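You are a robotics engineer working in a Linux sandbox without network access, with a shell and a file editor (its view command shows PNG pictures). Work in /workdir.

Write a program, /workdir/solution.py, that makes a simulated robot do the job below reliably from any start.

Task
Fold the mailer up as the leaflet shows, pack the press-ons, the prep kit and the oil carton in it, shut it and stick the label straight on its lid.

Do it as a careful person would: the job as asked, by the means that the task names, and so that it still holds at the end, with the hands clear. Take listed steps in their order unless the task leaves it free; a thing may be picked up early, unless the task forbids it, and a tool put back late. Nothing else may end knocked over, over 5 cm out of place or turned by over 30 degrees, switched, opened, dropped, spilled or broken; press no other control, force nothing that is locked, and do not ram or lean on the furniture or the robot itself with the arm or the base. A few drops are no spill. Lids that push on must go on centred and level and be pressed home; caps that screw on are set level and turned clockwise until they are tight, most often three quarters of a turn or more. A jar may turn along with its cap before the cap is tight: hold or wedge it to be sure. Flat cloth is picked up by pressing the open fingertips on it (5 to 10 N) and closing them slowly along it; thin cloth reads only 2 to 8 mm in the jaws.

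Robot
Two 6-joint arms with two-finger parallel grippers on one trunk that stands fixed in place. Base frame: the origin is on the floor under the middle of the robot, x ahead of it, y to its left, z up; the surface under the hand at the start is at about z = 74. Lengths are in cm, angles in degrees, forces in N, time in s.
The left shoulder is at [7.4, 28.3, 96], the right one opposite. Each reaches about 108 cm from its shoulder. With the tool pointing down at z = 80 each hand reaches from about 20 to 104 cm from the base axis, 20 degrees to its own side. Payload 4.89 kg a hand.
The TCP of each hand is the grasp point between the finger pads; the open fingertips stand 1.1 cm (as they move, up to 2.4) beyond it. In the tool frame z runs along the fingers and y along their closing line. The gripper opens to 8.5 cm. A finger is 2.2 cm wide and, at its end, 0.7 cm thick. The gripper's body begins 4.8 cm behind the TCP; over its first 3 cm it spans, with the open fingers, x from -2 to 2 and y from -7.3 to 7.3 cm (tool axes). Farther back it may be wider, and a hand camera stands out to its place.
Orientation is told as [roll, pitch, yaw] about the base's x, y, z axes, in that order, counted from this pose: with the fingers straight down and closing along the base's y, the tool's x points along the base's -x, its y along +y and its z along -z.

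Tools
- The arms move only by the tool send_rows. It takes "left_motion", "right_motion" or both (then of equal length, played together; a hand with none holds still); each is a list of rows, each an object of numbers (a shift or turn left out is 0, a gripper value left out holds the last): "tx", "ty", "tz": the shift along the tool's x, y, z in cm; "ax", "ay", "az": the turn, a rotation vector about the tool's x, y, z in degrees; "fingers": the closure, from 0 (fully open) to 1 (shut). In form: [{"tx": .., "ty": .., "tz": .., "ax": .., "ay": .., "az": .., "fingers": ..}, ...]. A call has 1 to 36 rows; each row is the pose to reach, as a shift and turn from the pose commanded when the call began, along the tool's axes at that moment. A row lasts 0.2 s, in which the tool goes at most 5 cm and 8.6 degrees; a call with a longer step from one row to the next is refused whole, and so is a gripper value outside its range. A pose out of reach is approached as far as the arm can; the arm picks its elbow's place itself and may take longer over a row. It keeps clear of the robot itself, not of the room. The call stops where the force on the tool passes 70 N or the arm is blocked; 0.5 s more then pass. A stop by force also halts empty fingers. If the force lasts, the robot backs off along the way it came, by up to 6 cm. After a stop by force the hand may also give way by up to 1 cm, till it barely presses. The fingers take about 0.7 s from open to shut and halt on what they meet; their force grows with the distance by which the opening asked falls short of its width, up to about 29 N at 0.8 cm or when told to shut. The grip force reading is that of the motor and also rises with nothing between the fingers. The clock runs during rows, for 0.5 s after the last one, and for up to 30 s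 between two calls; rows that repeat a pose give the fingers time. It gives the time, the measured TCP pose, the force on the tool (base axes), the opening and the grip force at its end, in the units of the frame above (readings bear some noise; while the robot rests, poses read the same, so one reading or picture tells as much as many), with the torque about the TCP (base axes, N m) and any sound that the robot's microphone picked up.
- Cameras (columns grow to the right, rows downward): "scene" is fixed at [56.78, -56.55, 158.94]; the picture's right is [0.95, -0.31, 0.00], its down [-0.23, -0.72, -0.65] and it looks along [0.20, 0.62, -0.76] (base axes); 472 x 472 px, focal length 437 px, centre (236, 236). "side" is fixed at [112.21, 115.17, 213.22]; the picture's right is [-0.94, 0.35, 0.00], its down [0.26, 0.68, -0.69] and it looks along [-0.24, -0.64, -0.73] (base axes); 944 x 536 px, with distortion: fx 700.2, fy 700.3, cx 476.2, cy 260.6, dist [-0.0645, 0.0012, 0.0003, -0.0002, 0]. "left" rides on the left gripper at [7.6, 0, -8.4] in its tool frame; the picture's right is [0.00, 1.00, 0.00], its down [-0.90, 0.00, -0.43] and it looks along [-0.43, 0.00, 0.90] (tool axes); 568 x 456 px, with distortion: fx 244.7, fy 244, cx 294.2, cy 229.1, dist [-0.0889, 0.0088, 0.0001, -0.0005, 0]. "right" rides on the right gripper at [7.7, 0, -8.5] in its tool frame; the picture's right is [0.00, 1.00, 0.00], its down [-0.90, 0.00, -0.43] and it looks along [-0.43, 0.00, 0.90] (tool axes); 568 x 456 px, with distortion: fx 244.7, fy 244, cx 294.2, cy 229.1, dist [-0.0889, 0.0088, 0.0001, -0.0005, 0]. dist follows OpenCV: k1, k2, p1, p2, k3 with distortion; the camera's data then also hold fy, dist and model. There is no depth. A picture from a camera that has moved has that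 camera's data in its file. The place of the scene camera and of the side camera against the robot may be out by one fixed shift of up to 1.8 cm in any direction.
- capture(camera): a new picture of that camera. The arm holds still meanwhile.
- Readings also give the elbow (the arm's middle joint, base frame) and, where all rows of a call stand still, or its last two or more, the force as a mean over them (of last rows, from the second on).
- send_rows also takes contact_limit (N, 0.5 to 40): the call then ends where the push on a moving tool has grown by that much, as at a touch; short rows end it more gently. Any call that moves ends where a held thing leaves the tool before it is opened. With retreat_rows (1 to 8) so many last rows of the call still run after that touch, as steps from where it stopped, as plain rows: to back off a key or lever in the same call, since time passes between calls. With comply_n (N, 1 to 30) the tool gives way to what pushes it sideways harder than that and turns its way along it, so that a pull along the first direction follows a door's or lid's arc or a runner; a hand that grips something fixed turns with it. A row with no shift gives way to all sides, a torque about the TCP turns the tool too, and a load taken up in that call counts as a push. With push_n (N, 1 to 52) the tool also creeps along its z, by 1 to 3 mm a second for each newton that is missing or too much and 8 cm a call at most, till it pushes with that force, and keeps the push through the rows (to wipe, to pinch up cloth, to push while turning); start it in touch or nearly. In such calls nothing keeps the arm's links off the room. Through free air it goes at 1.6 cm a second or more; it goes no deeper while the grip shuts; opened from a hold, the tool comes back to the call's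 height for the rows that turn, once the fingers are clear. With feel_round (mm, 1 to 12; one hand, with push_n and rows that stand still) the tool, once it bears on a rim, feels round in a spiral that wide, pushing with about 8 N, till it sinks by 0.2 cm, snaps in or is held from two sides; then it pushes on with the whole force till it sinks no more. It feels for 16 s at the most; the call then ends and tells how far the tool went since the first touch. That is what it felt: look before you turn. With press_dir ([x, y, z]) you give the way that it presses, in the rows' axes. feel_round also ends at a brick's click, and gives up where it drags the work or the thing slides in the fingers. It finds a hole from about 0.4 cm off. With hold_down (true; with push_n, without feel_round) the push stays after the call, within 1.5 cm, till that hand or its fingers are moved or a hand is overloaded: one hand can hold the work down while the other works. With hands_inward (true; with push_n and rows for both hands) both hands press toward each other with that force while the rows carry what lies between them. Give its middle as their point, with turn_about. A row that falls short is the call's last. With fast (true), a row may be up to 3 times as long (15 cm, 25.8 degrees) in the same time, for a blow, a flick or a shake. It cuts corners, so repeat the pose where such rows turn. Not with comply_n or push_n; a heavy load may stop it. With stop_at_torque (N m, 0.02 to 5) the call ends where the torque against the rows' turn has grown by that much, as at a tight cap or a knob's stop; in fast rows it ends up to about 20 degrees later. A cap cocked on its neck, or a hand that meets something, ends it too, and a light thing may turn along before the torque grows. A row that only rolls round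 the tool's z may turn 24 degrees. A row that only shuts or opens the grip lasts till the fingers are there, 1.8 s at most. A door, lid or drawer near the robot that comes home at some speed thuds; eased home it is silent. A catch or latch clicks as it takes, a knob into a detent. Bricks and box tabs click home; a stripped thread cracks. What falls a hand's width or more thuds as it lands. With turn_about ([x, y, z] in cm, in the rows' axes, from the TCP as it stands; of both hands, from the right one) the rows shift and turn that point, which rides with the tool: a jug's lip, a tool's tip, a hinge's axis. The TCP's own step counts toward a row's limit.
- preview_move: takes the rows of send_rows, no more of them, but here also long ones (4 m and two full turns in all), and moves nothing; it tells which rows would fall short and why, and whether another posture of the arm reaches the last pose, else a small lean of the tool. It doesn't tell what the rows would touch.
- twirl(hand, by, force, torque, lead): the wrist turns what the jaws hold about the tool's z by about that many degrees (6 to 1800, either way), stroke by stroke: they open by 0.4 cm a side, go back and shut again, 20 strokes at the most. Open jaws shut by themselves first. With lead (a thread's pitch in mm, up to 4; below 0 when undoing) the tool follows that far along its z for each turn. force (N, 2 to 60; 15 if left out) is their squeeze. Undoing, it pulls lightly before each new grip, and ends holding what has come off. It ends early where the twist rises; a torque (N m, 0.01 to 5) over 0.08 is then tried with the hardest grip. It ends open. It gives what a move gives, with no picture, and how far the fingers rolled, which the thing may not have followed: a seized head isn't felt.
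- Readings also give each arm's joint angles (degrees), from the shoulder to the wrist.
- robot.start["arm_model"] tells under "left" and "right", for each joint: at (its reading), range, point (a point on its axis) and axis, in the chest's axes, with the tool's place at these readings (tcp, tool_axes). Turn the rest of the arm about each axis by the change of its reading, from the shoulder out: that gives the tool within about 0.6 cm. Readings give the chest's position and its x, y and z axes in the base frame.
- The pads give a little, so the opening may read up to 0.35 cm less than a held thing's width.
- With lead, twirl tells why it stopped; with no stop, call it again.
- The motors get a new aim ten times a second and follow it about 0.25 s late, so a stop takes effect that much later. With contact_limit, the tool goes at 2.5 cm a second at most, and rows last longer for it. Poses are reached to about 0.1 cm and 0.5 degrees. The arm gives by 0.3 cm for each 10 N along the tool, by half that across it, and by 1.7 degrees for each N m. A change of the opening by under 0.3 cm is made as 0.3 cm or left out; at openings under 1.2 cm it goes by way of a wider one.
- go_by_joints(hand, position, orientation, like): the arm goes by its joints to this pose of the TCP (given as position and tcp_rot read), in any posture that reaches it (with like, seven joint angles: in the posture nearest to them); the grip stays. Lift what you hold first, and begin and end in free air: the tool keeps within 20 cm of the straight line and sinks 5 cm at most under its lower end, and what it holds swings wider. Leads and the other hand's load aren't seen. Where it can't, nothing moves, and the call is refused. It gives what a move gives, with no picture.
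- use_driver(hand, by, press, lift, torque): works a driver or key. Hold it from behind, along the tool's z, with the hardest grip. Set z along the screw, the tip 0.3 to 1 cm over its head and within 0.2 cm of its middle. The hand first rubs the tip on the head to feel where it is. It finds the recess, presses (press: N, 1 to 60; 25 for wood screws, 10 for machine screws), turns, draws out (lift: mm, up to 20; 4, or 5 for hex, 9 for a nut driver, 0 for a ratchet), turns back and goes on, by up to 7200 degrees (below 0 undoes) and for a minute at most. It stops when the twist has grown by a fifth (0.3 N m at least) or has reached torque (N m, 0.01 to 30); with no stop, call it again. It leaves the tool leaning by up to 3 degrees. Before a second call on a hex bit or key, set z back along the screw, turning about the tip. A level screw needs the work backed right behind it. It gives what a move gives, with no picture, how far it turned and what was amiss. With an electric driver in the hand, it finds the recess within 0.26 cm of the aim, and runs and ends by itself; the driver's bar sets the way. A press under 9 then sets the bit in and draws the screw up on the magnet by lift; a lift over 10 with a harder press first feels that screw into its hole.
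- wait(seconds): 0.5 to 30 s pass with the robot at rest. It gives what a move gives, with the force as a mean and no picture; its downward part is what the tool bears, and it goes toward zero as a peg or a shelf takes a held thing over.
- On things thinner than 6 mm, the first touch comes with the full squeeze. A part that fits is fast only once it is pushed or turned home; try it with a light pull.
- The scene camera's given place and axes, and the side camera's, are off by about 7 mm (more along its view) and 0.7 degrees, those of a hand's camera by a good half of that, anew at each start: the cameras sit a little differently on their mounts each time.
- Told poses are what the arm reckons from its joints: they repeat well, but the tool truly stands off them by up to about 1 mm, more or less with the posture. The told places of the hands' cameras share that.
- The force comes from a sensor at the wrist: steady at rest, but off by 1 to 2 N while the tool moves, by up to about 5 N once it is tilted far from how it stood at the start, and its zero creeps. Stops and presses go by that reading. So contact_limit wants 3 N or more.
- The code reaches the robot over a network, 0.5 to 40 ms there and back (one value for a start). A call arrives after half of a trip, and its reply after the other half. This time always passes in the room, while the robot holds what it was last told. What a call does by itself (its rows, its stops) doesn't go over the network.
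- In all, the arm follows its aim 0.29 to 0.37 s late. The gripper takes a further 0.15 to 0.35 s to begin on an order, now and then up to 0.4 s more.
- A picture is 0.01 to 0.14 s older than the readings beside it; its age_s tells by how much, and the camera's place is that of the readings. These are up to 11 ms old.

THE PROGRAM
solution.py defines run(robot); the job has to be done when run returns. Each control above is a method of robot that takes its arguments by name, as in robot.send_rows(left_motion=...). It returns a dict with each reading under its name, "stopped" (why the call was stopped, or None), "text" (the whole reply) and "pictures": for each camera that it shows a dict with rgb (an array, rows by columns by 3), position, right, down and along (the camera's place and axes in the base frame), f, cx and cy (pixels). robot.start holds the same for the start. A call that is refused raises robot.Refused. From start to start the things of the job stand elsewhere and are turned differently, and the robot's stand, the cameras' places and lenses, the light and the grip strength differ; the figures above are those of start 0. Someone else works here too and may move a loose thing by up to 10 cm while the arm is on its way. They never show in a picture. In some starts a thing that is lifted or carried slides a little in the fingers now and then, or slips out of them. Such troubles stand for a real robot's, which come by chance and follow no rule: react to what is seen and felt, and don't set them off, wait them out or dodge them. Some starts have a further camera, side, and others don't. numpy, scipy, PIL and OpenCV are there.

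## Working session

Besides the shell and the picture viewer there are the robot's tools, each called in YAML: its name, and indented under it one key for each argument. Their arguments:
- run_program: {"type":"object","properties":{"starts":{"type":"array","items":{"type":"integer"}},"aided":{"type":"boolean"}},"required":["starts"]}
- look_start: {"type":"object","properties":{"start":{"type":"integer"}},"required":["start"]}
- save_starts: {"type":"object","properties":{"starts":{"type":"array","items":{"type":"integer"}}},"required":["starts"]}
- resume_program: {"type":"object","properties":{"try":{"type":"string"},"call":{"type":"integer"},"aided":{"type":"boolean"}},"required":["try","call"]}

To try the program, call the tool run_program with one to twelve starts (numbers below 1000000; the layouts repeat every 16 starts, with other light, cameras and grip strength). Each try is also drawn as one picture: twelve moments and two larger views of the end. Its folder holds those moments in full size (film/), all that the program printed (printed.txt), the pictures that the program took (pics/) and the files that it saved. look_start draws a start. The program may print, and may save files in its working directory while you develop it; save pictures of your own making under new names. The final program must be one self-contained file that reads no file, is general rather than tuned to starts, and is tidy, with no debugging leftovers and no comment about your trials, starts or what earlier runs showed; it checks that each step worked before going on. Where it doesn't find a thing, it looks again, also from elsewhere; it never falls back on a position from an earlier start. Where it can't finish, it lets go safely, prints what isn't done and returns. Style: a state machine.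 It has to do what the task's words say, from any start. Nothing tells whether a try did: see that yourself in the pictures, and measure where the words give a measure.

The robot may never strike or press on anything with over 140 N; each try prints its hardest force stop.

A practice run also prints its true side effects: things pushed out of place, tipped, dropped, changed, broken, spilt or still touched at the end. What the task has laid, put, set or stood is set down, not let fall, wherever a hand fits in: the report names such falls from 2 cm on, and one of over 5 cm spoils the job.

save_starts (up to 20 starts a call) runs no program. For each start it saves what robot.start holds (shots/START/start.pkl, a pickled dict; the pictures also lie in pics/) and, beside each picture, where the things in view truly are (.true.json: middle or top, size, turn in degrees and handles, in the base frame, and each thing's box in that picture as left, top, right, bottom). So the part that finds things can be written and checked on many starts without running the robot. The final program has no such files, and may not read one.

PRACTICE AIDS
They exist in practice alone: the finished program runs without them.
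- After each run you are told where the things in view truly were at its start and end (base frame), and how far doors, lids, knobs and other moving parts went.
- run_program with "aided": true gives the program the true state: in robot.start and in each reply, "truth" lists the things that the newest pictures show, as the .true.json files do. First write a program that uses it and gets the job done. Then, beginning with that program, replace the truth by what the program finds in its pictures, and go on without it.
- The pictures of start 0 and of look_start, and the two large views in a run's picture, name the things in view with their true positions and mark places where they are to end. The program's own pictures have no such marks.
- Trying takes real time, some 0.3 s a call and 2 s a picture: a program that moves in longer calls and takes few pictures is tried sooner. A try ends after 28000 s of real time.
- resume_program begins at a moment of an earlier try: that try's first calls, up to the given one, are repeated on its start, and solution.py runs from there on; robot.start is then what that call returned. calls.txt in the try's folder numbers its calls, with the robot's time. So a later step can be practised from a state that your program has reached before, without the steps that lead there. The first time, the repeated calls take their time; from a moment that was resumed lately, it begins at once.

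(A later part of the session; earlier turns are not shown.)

run_program:
  starts: [16,20,23,26,28,29,30,31]
  aided: true

```text
start 16: the program ran to its end; ended at 46 s after 28 calls; force stops 0; side effects: none; picture: runs/039_start16/film.png
truly, at the start (base frame, cm): mailer middle [74.9, 5.5, 74.1], turned -108.0 degrees; press-ons middle [65.2, 43.6, 74.8], turned 152.0 degrees; mailer inside top [75.2, 5.3, 74.3], turned -108.0 degrees; prep kit middle [92.0, 29.4, 74.8], turned 131.0 degrees; oil carton middle [70.0, 31.4, 74.9], turned 37.0 degrees; label middle [89.5, -34.0, 81.5], turned -123.0 degrees; mailer right inner wall middle [68.8, -13.3, 74.1], turned to 0.0 degrees (shut 90.0, open 0.0); mailer right wall top middle [69.9, -10.0, 74.1], turned to 0.0 degrees (shut 90.0, open 0.0); mailer right front ear middle [62.7, -2.8, 74.1], turned to -0.0 degrees (shut 90.0, open 0.0); mailer right outer wall middle [71.0, -6.5, 74.1], turned to -0.0 degrees (shut 90.0, open 0.0); mailer right back ear middle [79.9, -8.4, 74.1], turned to 0.0 degrees (shut 90.0, open 0.0); mailer front wall middle [66.2, 8.2, 74.1], turned to 0.0 degrees (shut 90.0, open 0.0); mailer left front ear middle [69.8, 19.3, 74.1], turned to -0.0 degrees (shut 90.0, open 0.0); mailer right lid wing middle [88.9, -10.2, 74.1], turned to 0.0 degrees (shut 90.0, open 0.0); mailer back wall middle [83.6, 2.6, 74.1], turned to -0.0 degrees (shut 90.0, open 0.0); mailer left inner wall middle [80.9, 24.2, 74.1], turned to 0.0 degrees (shut 90.0, open 0.0)
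truly, at the end (base frame, cm): mailer middle [74.9, 5.5, 74.1], turned -108.0 degrees; press-ons middle [65.2, 43.6, 74.8], turned 152.0 degrees; mailer inside top [75.2, 5.3, 74.3], turned -108.0 degrees; prep kit middle [92.0, 29.4, 74.8], turned 131.0 degrees; oil carton middle [70.0, 31.4, 74.9], turned 37.0 degrees; label middle [89.5, -34.0, 81.5], turned -123.0 degrees; label feeder middle [91.8, -35.5, 77.7], turned -123.0 degrees; mailer left inner wall middle [80.9, 24.2, 74.1], turned to 0.0 degrees (shut 90.0, open 0.0); mailer left front ear middle [69.8, 19.3, 74.1], turned to -0.0 degrees (shut 90.0, open 0.0); mailer left wall top middle [79.8, 20.9, 74.1], turned to 0.0 degrees (shut 90.0, open 0.0); mailer left outer wall middle [78.7, 17.4, 74.1], turned to -0.0 degrees (shut 90.0, open 0.0); mailer right lid wing middle [88.9, -10.2, 74.1], turned to 0.0 degrees (shut 90.0, open 0.0); mailer right inner wall middle [68.8, -13.3, 74.1], turned to 0.0 degrees (shut 90.0, open 0.0); mailer right back ear middle [79.9, -8.4, 74.1], turned to 0.0 degrees (shut 90.0, open 0.0); mailer right wall top middle [69.9, -10.0, 74.1], turned to 0.0 degrees (shut 90.0, open 0.0); mailer right outer wall middle [71.0, -6.5, 74.1], turned to -0.0 degrees (shut 90.0, open 0.0)
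truly, parts that move: mailer right inner wall turns from 90 (shut) to 0 (open) degrees: 0 at the start, 0 to 0 on the way, 0 at the end; mailer right wall top turns from 90 (shut) to 0 (open) degrees: 0 at the start, 0 to 0 on the way, 0 at the end; mailer right front ear turns from 90 (shut) to 0 (open) degrees: -0 at the start, -0 to -0 on the way, -0 at the end; mailer right outer wall turns from 90 (shut) to 0 (open) degrees: -0 at the start, -0 to -0 on the way, -0 at the end; mailer right back ear turns from 90 (shut) to 0 (open) degrees: 0 at the start, 0 to 0 on the way, 0 at the end; mailer front wall turns from 90 (shut) to 0 (open) degrees: 0 at the start, 0 to 0 on the way, 0 at the end; mailer left front ear turns from 90 (shut) to 0 (open) degrees: -0 at the start, -0 to -0 on the way, -0 at the end; mailer right lid wing turns from 90 (shut) to 0 (open) degrees: 0 at the start, 0 to 0 on the way, 0 at the end

start 20: the program ran to its end; ended at 49 s after 28 calls; force stops 0; side effects: none; picture: runs/039_start20/film.png
truly, at the start (base frame, cm): mailer middle [63.6, -7.6, 74.1], turned -73.0 degrees; press-ons middle [51.8, 24.5, 74.8], turned 112.0 degrees; mailer inside top [64.0, -7.4, 74.3], turned -73.0 degrees; prep kit middle [61.0, 23.5, 74.8], turned 88.0 degrees; oil carton middle [79.6, 24.9, 74.9], turned 83.0 degrees; label middle [77.0, -32.1, 81.5], turned -123.0 degrees; mailer right front ear middle [58.4, -21.3, 74.1], turned to -0.0 degrees (shut 90.0, open 0.0); mailer right outer wall middle [67.3, -19.6, 74.1], turned to -0.0 degrees (shut 90.0, open 0.0); mailer right wall top middle [68.4, -23.0, 74.1], turned to 0.0 degrees (shut 90.0, open 0.0); mailer right inner wall middle [69.4, -26.4, 74.1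], turned to 0.0 degrees (shut 90.0, open 0.0); mailer front wall middle [54.9, -10.2, 74.1], turned to 0.0 degrees (shut 90.0, open 0.0); mailer right back ear middle [75.7, -16.0, 74.1], turned to 0.0 degrees (shut 90.0, open 0.0); mailer left inner wall middle [57.8, 11.3, 74.1], turned to 0.0 degrees (shut 90.0, open 0.0); label feeder middle [79.3, -33.6, 77.7], turned -123.0 degrees; mailer left wall top middle [58.9, 7.9, 74.1], turned to 0.0 degrees (shut 90.0, open 0.0); mailer back wall middle [72.4, -4.9, 74.1], turned to -0.0 degrees (shut 90.0, open 0.0)
truly, at the end (base frame, cm): mailer middle [63.6, -7.6, 74.1], turned -73.0 degrees; press-ons middle [51.8, 24.5, 74.8], turned 112.0 degrees; mailer inside top [64.0, -7.4, 74.3], turned -73.0 degrees; prep kit middle [61.0, 23.5, 74.8], turned 88.0 degrees; oil carton middle [79.6, 24.9, 74.9], turned 83.0 degrees; label middle [77.0, -32.1, 81.5], turned -123.0 degrees; mailer right inner wall middle [69.4, -26.4, 74.1], turned to 0.0 degrees (shut 90.0, open 0.0); mailer right wall top middle [68.4, -23.0, 74.1], turned to 0.0 degrees (shut 90.0, open 0.0); mailer right outer wall middle [67.3, -19.6, 74.1], turned to -0.0 degrees (shut 90.0, open 0.0); label feeder middle [79.3, -33.6, 77.7], turned -123.0 degrees; mailer right front ear middle [58.4, -21.3, 74.1], turned to -0.0 degrees (shut 90.0, open 0.0); mailer right back ear middle [75.7, -16.0, 74.1], turned to 0.0 degrees (shut 90.0, open 0.0); mailer left lid wing middle [77.9, 7.9, 74.1], turned to 0.0 degrees (shut 90.0, open 0.0); mailer right lid wing middle [84.1, -12.4, 74.1], turned to 0.0 degrees (shut 90.0, open 0.0); mailer front wall middle [54.9, -10.2, 74.1], turned to 0.0 degrees (shut 90.0, open 0.0); mailer back wall middle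 [72.4, -4.9, 74.1], turned to -0.0 degrees (shut 90.0, open 0.0)
truly, parts that move: mailer right front ear turns from 90 (shut) to 0 (open) degrees: -0 at the start, -0 to -0 on the way, -0 at the end; mailer right outer wall turns from 90 (shut) to 0 (open) degrees: -0 at the start, -0 to -0 on the way, -0 at the end; mailer right wall top turns from 90 (shut) to 0 (open) degrees: 0 at the start, 0 to 0 on the way, 0 at the end; mailer right inner wall turns from 90 (shut) to 0 (open) degrees: 0 at the start, 0 to 0 on the way, 0 at the end; mailer front wall turns from 90 (shut) to 0 (open) degrees: 0 at the start, 0 to 0 on the way, 0 at the end; mailer right back ear turns from 90 (shut) to 0 (open) degrees: 0 at the start, 0 to 0 on the way, 0 at the end; mailer left inner wall turns from 90 (shut) to 0 (open) degrees: 0 at the start, 0 to 0 on the way, 0 at the end; mailer left wall top turns from 90 (shut) to 0 (open) degrees: 0 at the start, 0 to 0 on the way, 0 at the end

start 23: the program ran to its end; ended at 45 s after 28 calls; force stops 0; side effects: none; picture: runs/039_start23/film.png
truly, at the start (base frame, cm): mailer middle [73.3, -11.9, 74.1], turned -98.0 degrees; press-ons middle [81.4, 20.2, 74.8], turned -20.0 degrees; mailer inside top [73.7, -11.9, 74.3], turned -98.0 degrees; prep kit middle [84.7, 10.8, 74.8], turned -28.0 degrees; oil carton middle [96.9, 13.2, 74.9], turned -145.0 degrees; label middle [95.4, -34.5, 81.5], turned -62.0 degrees; mailer right inner wall middle [70.5, -31.4, 74.1], turned to 0.0 degrees (shut 90.0, open 0.0); mailer right wall top middle [71.0, -27.9, 74.1], turned to 0.0 degrees (shut 90.0, open 0.0); mailer right outer wall middle [71.5, -24.3, 74.1], turned to -0.0 degrees (shut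 90.0, open 0.0); mailer right front ear middle [62.7, -22.1, 74.1], turned to -0.0 degrees (shut 90.0, open 0.0); mailer right back ear middle [80.6, -24.7, 74.1], turned to 0.0 degrees (shut 90.0, open 0.0); mailer right lid wing middle [89.8, -25.0, 74.1], turned to 0.0 degrees (shut 90.0, open 0.0); mailer front wall middle [64.3, -10.6, 74.1], turned to 0.0 degrees (shut 90.0, open 0.0); label feeder middle [97.9, -33.2, 77.7], turned -62.0 degrees; mailer back wall middle [82.4, -13.2, 74.1], turned to -0.0 degrees (shut 90.0, open 0.0); mailer left inner wall middle [76.1, 7.6, 74.1], turned to 0.0 degrees (shut 90.0, open 0.0)
truly, at the end (base frame, cm): mailer middle [73.3, -11.9, 74.1], turned -98.0 degrees; press-ons middle [81.4, 20.2, 74.8], turned -20.0 degrees; mailer inside top [73.7, -11.9, 74.3], turned -98.0 degrees; prep kit middle [84.7, 10.8, 74.8], turned -28.0 degrees; oil carton middle [96.9, 13.2, 74.9], turned -145.0 degrees; label middle [95.4, -34.5, 81.5], turned -62.0 degrees; label feeder middle [97.9, -33.2, 77.7], turned -62.0 degrees; mailer right lid wing middle [89.8, -25.0, 74.1], turned to 0.0 degrees (shut 90.0, open 0.0); mailer right back ear middle [80.6, -24.7, 74.1], turned to 0.0 degrees (shut 90.0, open 0.0); mailer right inner wall middle [70.5, -31.4, 74.1], turned to 0.0 degrees (shut 90.0, open 0.0); mailer right wall top middle [71.0, -27.9, 74.1], turned to 0.0 degrees (shut 90.0, open 0.0); mailer right outer wall middle [71.5, -24.3, 74.1], turned to -0.0 degrees (shut 90.0, open 0.0); mailer lid middle [91.3, -14.5, 74.1], turned to -0.0 degrees (shut 90.0, open 0.0); mailer back wall middle [82.4, -13.2, 74.1], turned to -0.0 degrees (shut 90.0, open 0.0); mailer tuck flap middle [99.8, -15.7, 74.1], turned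 to -0.0 degrees (shut 90.0, open 0.0); mailer left lid wing middle [92.8, -4.0, 74.1], turned to 0.0 degrees (shut 90.0, open 0.0)
truly, parts that move: mailer right inner wall turns from 90 (shut) to 0 (open) degrees: 0 at the start, 0 to 0 on the way, 0 at the end; mailer right wall top turns from 90 (shut) to 0 (open) degrees: 0 at the start, 0 to 0 on the way, 0 at the end; mailer right outer wall turns from 90 (shut) to 0 (open) degrees: -0 at the start, -0 to -0 on the way, -0 at the end; mailer right front ear turns from 90 (shut) to 0 (open) degrees: -0 at the start, -0 to -0 on the way, -0 at the end; mailer right back ear turns from 90 (shut) to 0 (open) degrees: 0 at the start, 0 to 0 on the way, 0 at the end; mailer right lid wing turns from 90 (shut) to 0 (open) degrees: 0 at the start, 0 to 0 on the way, 0 at the end; mailer front wall turns from 90 (shut) to 0 (open) degrees: 0 at the start, 0 to 0 on the way, 0 at the end; mailer back wall turns from 90 (shut) to 0 (open) degrees: -0 at the start, -0 to -0 on the way, -0 at the end

start 26: the program ran to its end; ended at 47 s after 28 calls; force stops 0; side effects: none; picture: runs/039_start26/film.png
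truly, at the start (base frame, cm): mailer middle [59.6, -0.5, 74.1], turned -119.0 degrees; press-ons middle [60.0, 28.0, 74.8], turned 90.0 degrees; mailer inside top [60.0, -0.7, 74.3], turned -119.0 degrees; prep kit middle [80.7, 12.6, 74.8], turned 159.0 degrees; oil carton middle [76.0, 28.2, 74.9], turned -121.0 degrees; label middle [54.9, -35.3, 81.5], turned -103.0 degrees; mailer right back ear middle [62.0, -15.0, 74.1], turned to 0.0 degrees (shut 90.0, open 0.0); mailer right outer wall middle [53.6, -11.6, 74.1], turned to -0.0 degrees (shut 90.0, open 0.0); mailer right wall top middle [51.9, -14.7, 74.1], turned to 0.0 degrees (shut 90.0, open 0.0); mailer right inner wall middle [50.2, -17.8, 74.1], turned to 0.0 degrees (shut 90.0, open 0.0); mailer back wall middle [67.7, -4.9, 74.1], turned to -0.0 degrees (shut 90.0, open 0.0); mailer right lid wing middle [70.5, -18.5, 74.1], turned to 0.0 degrees (shut 90.0, open 0.0); mailer right front ear middle [46.1, -6.4, 74.1], turned to -0.0 degrees (shut 90.0, open 0.0); mailer lid middle [75.5, -9.2, 74.1], turned to -0.0 degrees (shut 90.0, open 0.0); label feeder middle [57.6, -35.9, 77.7], turned -103.0 degrees; mailer front wall middle [51.6, 3.8, 74.1], turned to 0.0 degrees (shut 90.0, open 0.0)
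truly, at the end (base frame, cm): mailer middle [59.6, -0.5, 74.1], turned -119.0 degrees; press-ons middle [60.0, 28.0, 74.8], turned 90.0 degrees; mailer inside top [60.0, -0.7, 74.3], turned -119.0 degrees; prep kit middle [80.7, 12.6, 74.8], turned 159.0 degrees; oil carton middle [76.0, 28.2, 74.9], turned -121.0 degrees; label middle [54.9, -35.3, 81.5], turned -103.0 degrees; label feeder middle [57.6, -35.9, 77.7], turned -103.0 degrees; mailer right inner wall middle [50.2, -17.8, 74.1], turned to 0.0 degrees (shut 90.0, open 0.0); mailer left inner wall middle [69.0, 16.8, 74.1], turned to 0.0 degrees (shut 90.0, open 0.0); mailer right wall top middle [51.9, -14.7, 74.1], turned to 0.0 degrees (shut 90.0, open 0.0); mailer left wall top middle [67.3, 13.7, 74.1], turned to 0.0 degrees (shut 90.0, open 0.0); mailer right outer wall middle [53.6, -11.6, 74.1], turned to -0.0 degrees (shut 90.0, open 0.0); mailer left outer wall middle [65.6, 10.5, 74.1], turned to -0.0 degrees (shut 90.0, open 0.0); mailer right back ear middle [62.0, -15.0, 74.1], turned to 0.0 degrees (shut 90.0, open 0.0); mailer left back ear middle [73.1, 5.4, 74.1], turned to 0.0 degrees (shut 90.0, open 0.0); mailer left front ear middle [57.2, 14.0, 74.1], turned to -0.0 degrees (shut 90.0, open 0.0)
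truly, parts that move: mailer right back ear turns from 90 (shut) to 0 (open) degrees: 0 at the start, 0 to 0 on the way, 0 at the end; mailer right outer wall turns from 90 (shut) to 0 (open) degrees: -0 at the start, -0 to -0 on the way, -0 at the end; mailer right wall top turns from 90 (shut) to 0 (open) degrees: 0 at the start, 0 to 0 on the way, 0 at the end; mailer right inner wall turns from 90 (shut) to 0 (open) degrees: 0 at the start, 0 to 0 on the way, 0 at the end; mailer back wall turns from 90 (shut) to 0 (open) degrees: -0 at the start, -0 to -0 on the way, -0 at the end; mailer right lid wing turns from 90 (shut) to 0 (open) degrees: 0 at the start, 0 to 0 on the way, 0 at the end; mailer right front ear turns from 90 (shut) to 0 (open) degrees: -0 at the start, -0 to -0 on the way, -0 at the end; mailer lid turns from 90 (shut) to 0 (open) degrees: -0 at the start, -0 to -0 on the way, -0 at the end

start 28: the program ran to its end; ended at 55 s after 28 calls; force stops 0; side effects: none; picture: runs/039_start28/film.png
truly, at the start (base frame, cm): mailer middle [56.6, -0.6, 74.1], turned 93.0 degrees; press-ons middle [44.9, 26.6, 74.8], turned 107.0 degrees; mailer inside top [56.2, -0.6, 74.3], turned 93.0 degrees; prep kit middle [53.8, 28.6, 74.8], turned -80.0 degrees; oil carton middle [73.5, 29.0, 74.9], turned 88.0 degrees; label middle [63.2, -35.2, 81.5], turned -125.0 degrees; label feeder middle [65.5, -36.8, 77.7], turned -125.0 degrees; mailer left inner wall middle [57.5, -20.3, 74.1], turned to 0.0 degrees (shut 90.0, open 0.0); mailer left wall top middle [57.4, -16.8, 74.1], turned to 0.0 degrees (shut 90.0, open 0.0); mailer left outer wall middle [57.2, -13.2, 74.1], turned to -0.0 degrees (shut 90.0, open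 0.0); mailer left front ear middle [66.2, -11.8, 74.1], turned to -0.0 degrees (shut 90.0, open 0.0); mailer left back ear middle [48.2, -12.7, 74.1], turned to 0.0 degrees (shut 90.0, open 0.0); mailer right inner wall middle [55.7, 19.1, 74.1], turned to 0.0 degrees (shut 90.0, open 0.0); mailer right wall top middle [55.9, 15.5, 74.1], turned to 0.0 degrees (shut 90.0, open 0.0); mailer right outer wall middle [56.1, 12.0, 74.1], turned to -0.0 degrees (shut 90.0, open 0.0); mailer front wall middle [65.7, -0.2, 74.1], turned to 0.0 degrees (shut 90.0, open 0.0)
truly, at the end (base frame, cm): mailer middle [56.6, -0.6, 74.1], turned 93.0 degrees; press-ons middle [44.9, 26.6, 74.8], turned 107.0 degrees; mailer inside top [56.2, -0.6, 74.3], turned 93.0 degrees; prep kit middle [53.8, 28.6, 74.8], turned -80.0 degrees; oil carton middle [73.5, 29.0, 74.9], turned 88.0 degrees; label middle [63.2, -35.2, 81.5], turned -125.0 degrees; mailer left inner wall middle [57.5, -20.3, 74.1], turned to 0.0 degrees (shut 90.0, open 0.0); label feeder middle [65.5, -36.8, 77.7], turned -125.0 degrees; mailer left wall top middle [57.4, -16.8, 74.1], turned to 0.0 degrees (shut 90.0, open 0.0); mailer left outer wall middle [57.2, -13.2, 74.1], turned to -0.0 degrees (shut 90.0, open 0.0); mailer left back ear middle [48.2, -12.7, 74.1], turned to 0.0 degrees (shut 90.0, open 0.0); mailer left front ear middle [66.2, -11.8, 74.1], turned to -0.0 degrees (shut 90.0, open 0.0); mailer right front ear middle [65.1, 11.4, 74.1], turned to -0.0 degrees (shut 90.0, open 0.0); mailer right inner wall middle [55.7, 19.1, 74.1], turned to 0.0 degrees (shut 90.0, open 0.0); mailer right wall top middle [55.9, 15.5, 74.1], turned to 0.0 degrees (shut 90.0, open 0.0); mailer left lid wing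 middle [38.9, -12.1, 74.1], turned to 0.0 degrees (shut 90.0, open 0.0)
truly, parts that move: mailer left inner wall turns from 90 (shut) to 0 (open) degrees: 0 at the start, 0 to 0 on the way, 0 at the end; mailer left wall top turns from 90 (shut) to 0 (open) degrees: 0 at the start, 0 to 0 on the way, 0 at the end; mailer left outer wall turns from 90 (shut) to 0 (open) degrees: -0 at the start, -0 to -0 on the way, -0 at the end; mailer left front ear turns from 90 (shut) to 0 (open) degrees: -0 at the start, -0 to -0 on the way, -0 at the end; mailer left back ear turns from 90 (shut) to 0 (open) degrees: 0 at the start, 0 to 0 on the way, 0 at the end; mailer right inner wall turns from 90 (shut) to 0 (open) degrees: 0 at the start, 0 to 0 on the way, 0 at the end; mailer right wall top turns from 90 (shut) to 0 (open) degrees: 0 at the start, 0 to 0 on the way, 0 at the end; mailer right outer wall turns from 90 (shut) to 0 (open) degrees: -0 at the start, -0 to -0 on the way, -0 at the end

start 29: the program ran to its end; ended at 46 s after 28 calls; force stops 0; side effects: none; picture: runs/039_start29/film.png
truly, at the start (base frame, cm): mailer middle [72.3, 17.9, 74.1], turned 147.0 degrees; press-ons middle [64.6, 54.6, 74.8], turned 12.0 degrees; mailer inside top [72.1, 17.6, 74.3], turned 147.0 degrees; prep kit middle [79.4, 43.6, 74.8], turned -81.0 degrees; oil carton middle [96.0, 39.3, 74.9], turned -62.0 degrees; label middle [83.9, -24.7, 81.5], turned -64.0 degrees; mailer tuck flap middle [57.7, -4.5, 74.1], turned to -0.0 degrees (shut 90.0, open 0.0); mailer lid middle [62.4, 2.7, 74.1], turned to -0.0 degrees (shut 90.0, open 0.0); mailer right lid wing middle [53.5, 8.4, 74.1], turned to 0.0 degrees (shut 90.0, open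 0.0); mailer left lid wing middle [71.3, -3.1, 74.1], turned to 0.0 degrees (shut 90.0, open 0.0); mailer back wall middle [67.3, 10.2, 74.1], turned to -0.0 degrees (shut 90.0, open 0.0); mailer right back ear middle [57.6, 16.7, 74.1], turned to 0.0 degrees (shut 90.0, open 0.0); mailer left back ear middle [77.1, 4.1, 74.1], turned to 0.0 degrees (shut 90.0, open 0.0); mailer right inner wall middle [55.7, 28.7, 74.1], turned to -0.0 degrees (shut 90.0, open 0.0); mailer right wall top middle [58.7, 26.7, 74.1], turned to -0.0 degrees (shut 90.0, open 0.0); mailer right outer wall middle [61.7, 24.8, 74.1], turned to -0.0 degrees (shut 90.0, open 0.0)
truly, at the end (base frame, cm): mailer middle [72.3, 17.9, 74.1], turned 147.0 degrees; press-ons middle [64.6, 54.6, 74.8], turned 12.0 degrees; mailer inside top [72.1, 17.6, 74.3], turned 147.0 degrees; prep kit middle [79.4, 43.6, 74.8], turned -81.0 degrees; oil carton middle [96.0, 39.3, 74.9], turned -62.0 degrees; label middle [83.9, -24.7, 81.5], turned -64.0 degrees; label feeder middle [86.4, -23.5, 77.7], turned -64.0 degrees; mailer left front ear middle [86.9, 19.2, 74.1], turned to -0.0 degrees (shut 90.0, open 0.0); mailer front wall middle [77.2, 25.6, 74.1], turned to 0.0 degrees (shut 90.0, open 0.0); mailer left lid wing middle [71.3, -3.1, 74.1], turned to 0.0 degrees (shut 90.0, open 0.0); mailer tuck flap middle [57.7, -4.5, 74.1], turned to -0.0 degrees (shut 90.0, open 0.0); mailer right front ear middle [67.4, 31.8, 74.1], turned to -0.0 degrees (shut 90.0, open 0.0); mailer left outer wall middle [82.8, 11.1, 74.1], turned to -0.0 degrees (shut 90.0, open 0.0); mailer left wall top middle [85.9, 9.2, 74.1], turned to 0.0 degrees (shut 90.0, open 0.0); mailer left inner wall middle [88.8, 7.2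, 74.1], turned to 0.0 degrees (shut 90.0, open 0.0); mailer left back ear middle [77.1, 4.1, 74.1], turned to 0.0 degrees (shut 90.0, open 0.0)
truly, parts that move: mailer tuck flap turns from 90 (shut) to 0 (open) degrees: -0 at the start, -0 to -0 on the way, -0 at the end; mailer lid turns from 90 (shut) to 0 (open) degrees: -0 at the start, -0 to -0 on the way, -0 at the end; mailer right lid wing turns from 90 (shut) to 0 (open) degrees: 0 at the start, 0 to 0 on the way, 0 at the end; mailer left lid wing turns from 90 (shut) to 0 (open) degrees: 0 at the start, 0 to 0 on the way, 0 at the end; mailer back wall turns from 90 (shut) to 0 (open) degrees: -0 at the start, -0 to -0 on the way, -0 at the end; mailer right back ear turns from 90 (shut) to 0 (open) degrees: 0 at the start, 0 to 0 on the way, 0 at the end; mailer left back ear turns from 90 (shut) to 0 (open) degrees: 0 at the start, 0 to 0 on the way, 0 at the end; mailer right inner wall turns from 90 (shut) to 0 (open) degrees: -0 at the start, -0 to -0 on the way, -0 at the end

start 30: the program ran to its end; ended at 46 s after 28 calls; force stops 0; side effects: none; picture: runs/039_start30/film.png
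truly, at the start (base frame, cm): mailer middle [71.0, -3.0, 74.1], turned 106.0 degrees; press-ons middle [47.7, 40.2, 74.8], turned -155.0 degrees; mailer inside top [70.7, -3.1, 74.3], turned 106.0 degrees; prep kit middle [51.3, 18.4, 74.8], turned -69.0 degrees; oil carton middle [67.3, 31.0, 74.9], turned 162.0 degrees; label middle [59.5, -28.1, 81.5], turned -111.0 degrees; mailer left lid wing middle [56.4, -18.1, 74.1], turned to 0.0 degrees (shut 90.0, open 0.0); label feeder middle [62.1, -29.1, 77.7], turned -111.0 degrees; mailer lid middle [53.6, -7.9, 74.1], turned to -0.0 degrees (shut 90.0, open 0.0); mailer tuck flap middle [45.3, -10.2, 74.1], turned to -0.0 degrees (shut 90.0, open 0.0); mailer left back ear middle [65.5, -16.6, 74.1], turned to 0.0 degrees (shut 90.0, open 0.0); mailer back wall middle [62.2, -5.4, 74.1], turned to -0.0 degrees (shut 90.0, open 0.0); mailer right lid wing middle [50.7, 2.3, 74.1], turned to 0.0 degrees (shut 90.0, open 0.0); mailer right inner wall middle [65.7, 16.0, 74.1], turned to 0.0 degrees (shut 90.0, open 0.0); mailer left outer wall middle [74.5, -15.1, 74.1], turned to -0.0 degrees (shut 90.0, open 0.0); mailer left wall top middle [75.4, -18.5, 74.1], turned to 0.0 degrees (shut 90.0, open 0.0)
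truly, at the end (base frame, cm): mailer middle [71.0, -3.0, 74.1], turned 106.0 degrees; press-ons middle [47.7, 40.2, 74.8], turned -155.0 degrees; mailer inside top [70.7, -3.1, 74.3], turned 106.0 degrees; prep kit middle [51.3, 18.4, 74.8], turned -69.0 degrees; oil carton middle [67.3, 31.0, 74.9], turned 162.0 degrees; label middle [59.5, -28.1, 81.5], turned -111.0 degrees; mailer left lid wing middle [56.4, -18.1, 74.1], turned to 0.0 degrees (shut 90.0, open 0.0); label feeder middle [62.1, -29.1, 77.7], turned -111.0 degrees; mailer tuck flap middle [45.3, -10.2, 74.1], turned to -0.0 degrees (shut 90.0, open 0.0); mailer right inner wall middle [65.7, 16.0, 74.1], turned to 0.0 degrees (shut 90.0, open 0.0); mailer left back ear middle [65.5, -16.6, 74.1], turned to 0.0 degrees (shut 90.0, open 0.0); mailer lid middle [53.6, -7.9, 74.1], turned to -0.0 degrees (shut 90.0, open 0.0); mailer right wall top middle [66.7, 12.6, 74.1], turned to 0.0 degrees (shut 90.0, open 0.0); mailer right front ear middle [76.6, 10.7, 74.1], turned to -0.0 degrees (shut 90.0, open 0.0); mailer right outer wall middle [67.6, 9.2, 74.1], turned to -0.0 degrees (shut 90.0, open 0.0); mailer back wall middle [62.2, -5.4, 74.1], turned to -0.0 degrees (shut 90.0, open 0.0)
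truly, parts that move: mailer left lid wing turns from 90 (shut) to 0 (open) degrees: 0 at the start, 0 to 0 on the way, 0 at the end; mailer lid turns from 90 (shut) to 0 (open) degrees: -0 at the start, -0 to -0 on the way, -0 at the end; mailer tuck flap turns from 90 (shut) to 0 (open) degrees: -0 at the start, -0 to -0 on the way, -0 at the end; mailer left back ear turns from 90 (shut) to 0 (open) degrees: 0 at the start, 0 to 0 on the way, 0 at the end; mailer back wall turns from 90 (shut) to 0 (open) degrees: -0 at the start, -0 to -0 on the way, -0 at the end; mailer right lid wing turns from 90 (shut) to 0 (open) degrees: 0 at the start, 0 to 0 on the way, 0 at the end; mailer right inner wall turns from 90 (shut) to 0 (open) degrees: 0 at the start, 0 to 0 on the way, 0 at the end; mailer left outer wall turns from 90 (shut) to 0 (open) degrees: -0 at the start, -0 to -0 on the way, -0 at the end

start 31: the program ran to its end; ended at 48 s after 28 calls; force stops 0; side effects: none; picture: runs/039_start31/film.png
truly, at the start (base frame, cm): mailer middle [69.1, -3.9, 74.1], turned 125.0 degrees; press-ons middle [71.4, 23.9, 74.8], turned -50.0 degrees; mailer inside top [68.8, -4.2, 74.3], turned 125.0 degrees; prep kit middle [58.3, 31.8, 74.8], turned 8.0 degrees; oil carton middle [88.5, 9.0, 74.9], turned -97.0 degrees; label middle [68.4, -40.2, 81.5], turned -115.0 degrees; mailer left lid wing middle [60.3, -23.1, 74.1], turned to 0.0 degrees (shut 90.0, open 0.0); mailer left back ear middle [68.4, -18.6, 74.1], turned to 0.0 degrees (shut 90.0, open 0.0); mailer lid middle [54.3, -14.3, 74.1], turned to -0.0 degrees (shut 90.0, open 0.0); mailer back wall middle [61.6, -9.2, 74.1], turned to -0.0 degrees (shut 90.0, open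 0.0); mailer right front ear middle [69.9, 10.8, 74.1], turned to -0.0 degrees (shut 90.0, open 0.0); mailer right inner wall middle [57.8, 12.2, 74.1], turned to 0.0 degrees (shut 90.0, open 0.0); mailer tuck flap middle [47.2, -19.3, 74.1], turned to -0.0 degrees (shut 90.0, open 0.0); mailer left outer wall middle [76.4, -14.3, 74.1], turned to -0.0 degrees (shut 90.0, open 0.0); mailer right wall top middle [59.9, 9.3, 74.1], turned to 0.0 degrees (shut 90.0, open 0.0); label feeder middle [70.9, -41.4, 77.7], turned -115.0 degrees
truly, at the end (base frame, cm): mailer middle [69.1, -3.9, 74.1], turned 125.0 degrees; press-ons middle [71.4, 23.9, 74.8], turned -50.0 degrees; mailer inside top [68.8, -4.2, 74.3], turned 125.0 degrees; oil carton middle [88.5, 9.0, 74.9], turned -97.0 degrees; label middle [68.4, -40.2, 81.5], turned -115.0 degrees; label feeder middle [70.9, -41.4, 77.7], turned -115.0 degrees; mailer left lid wing middle [60.3, -23.1, 74.1], turned to 0.0 degrees (shut 90.0, open 0.0); mailer front wall middle [76.6, 1.3, 74.1], turned to 0.0 degrees (shut 90.0, open 0.0); mailer left front ear middle [83.2, -8.3, 74.1], turned to -0.0 degrees (shut 90.0, open 0.0); mailer left back ear middle [68.4, -18.6, 74.1], turned to 0.0 degrees (shut 90.0, open 0.0); mailer right front ear middle [69.9, 10.8, 74.1], turned to -0.0 degrees (shut 90.0, open 0.0); mailer tuck flap middle [47.2, -19.3, 74.1], turned to -0.0 degrees (shut 90.0, open 0.0); packing leaflet middle [110.5, -3.5, 87.3], turned -79.0 degrees; mailer lid middle [54.3, -14.3, 74.1], turned to -0.0 degrees (shut 90.0, open 0.0); mailer left outer wall middle [76.4, -14.3, 74.1], turned to -0.0 degrees (shut 90.0, open 0.0); mailer left inner wall middle [80.4, -20.1, 74.1], turned to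 0.0 degrees (shut 90.0, open 0.0)
truly, parts that move: mailer left lid wing turns from 90 (shut) to 0 (open) degrees: 0 at the start, 0 to 0 on the way, 0 at the end; mailer left back ear turns from 90 (shut) to 0 (open) degrees: 0 at the start, 0 to 0 on the way, 0 at the end; mailer lid turns from 90 (shut) to 0 (open) degrees: -0 at the start, -0 to -0 on the way, -0 at the end; mailer back wall turns from 90 (shut) to 0 (open) degrees: -0 at the start, -0 to -0 on the way, -0 at the end; mailer right front ear turns from 90 (shut) to 0 (open) degrees: -0 at the start, -0 to -0 on the way, -0 at the end; mailer right inner wall turns from 90 (shut) to 0 (open) degrees: 0 at the start, 0 to 0 on the way, 0 at the end; mailer tuck flap turns from 90 (shut) to 0 (open) degrees: -0 at the start, -0 to -0 on the way, -0 at the end; mailer left outer wall turns from 90 (shut) to 0 (open) degrees: -0 at the start, -0 to -0 on the way, -0 at the end
```

```bash
cd /workdir; python3 - <<'E'
import pickle,json,glob,numpy as np,cv2
for s in (16,20,23,26,28,29,30,31):
    D,T=pickle.load(open(f'runs/039_start{s}/data.pkl','rb'))
    if 'packing leaflet' in T: print(s,{k:v for k,v in T['packing leaflet'].items() if k in('centre','size','yaw','tilt','foot_top_z')})
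for i in range(16):
    for f in glob.glob(f'shots/{i}/pics/*.true.json'):
        t=json.load(open(f)); t=t['things'] if isinstance(t,dict) else t
        for x in t:
            if 'leaflet' in x['name']: print(i,x['centre'],x['size'],x['yaw']); break
        else: continue
        break
print({k:v for k,v in T['label feeder'].items()}); print(T['label'])
ims=[]
for s in (23,31):
    D,T=pickle.load(open(f'runs/039_start{s}/data.pkl','rb'))
    for tag,h,p in D:
        im=cv2.resize(p['rgb'][...,::-1],None,fx=0.55,fy=0.55,interpolation=cv2.INTER_AREA); cv2.putText(im,tag+h[0],(3,12),0,0.5,(0,255,255)); ims.append(im)
    ims.append(ims[-1]*0)
cv2.imwrite('v/m.png',np.vstack([np.hstack(ims[k:k+5]) for k in range(0,30,5)]))
E
```

```text
16 {'centre': [119.9, 6.4, 87.3], 'size': [42.0, 19.3, 26.5], 'yaw': -80.0, 'tilt': 0, 'foot_top_z': [74.0, 100.5]}
23 {'centre': [117.5, -9.9, 87.3], 'size': [42.0, 19.3, 26.5], 'yaw': -95.0, 'tilt': 0, 'foot_top_z': [74.0, 100.5]}
26 {'centre': [100.2, 4.4, 87.3], 'size': [42.0, 19.3, 26.5], 'yaw': -91.0, 'tilt': 0, 'foot_top_z': [74.0, 100.5]}
28 {'centre': [99.9, 5.5, 87.3], 'size': [42.0, 19.3, 26.5], 'yaw': -98.0, 'tilt': 0, 'foot_top_z': [74.0, 100.5]}
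31 {'centre': [110.5, -3.5, 87.3], 'size': [42.0, 19.3, 26.5], 'yaw': -79.0, 'tilt': 0, 'foot_top_z': [74.0, 100.5]}
{'name': 'label feeder', 'centre': [70.9, -41.4, 77.7], 'size': [9.0, 9.5, 7.5], 'yaw': -115.0, 'tilt': 0, 'foot_top_z': [74.0, 81.5], 'fresh': True}
{'name': 'label', 'centre': [68.4, -40.2, 81.5], 'size': [6.0, 8.5, 0.0], 'yaw': -115.0, 'tilt': 0, 'foot_top_z': [81.4, 81.6], 'fresh': True}
```

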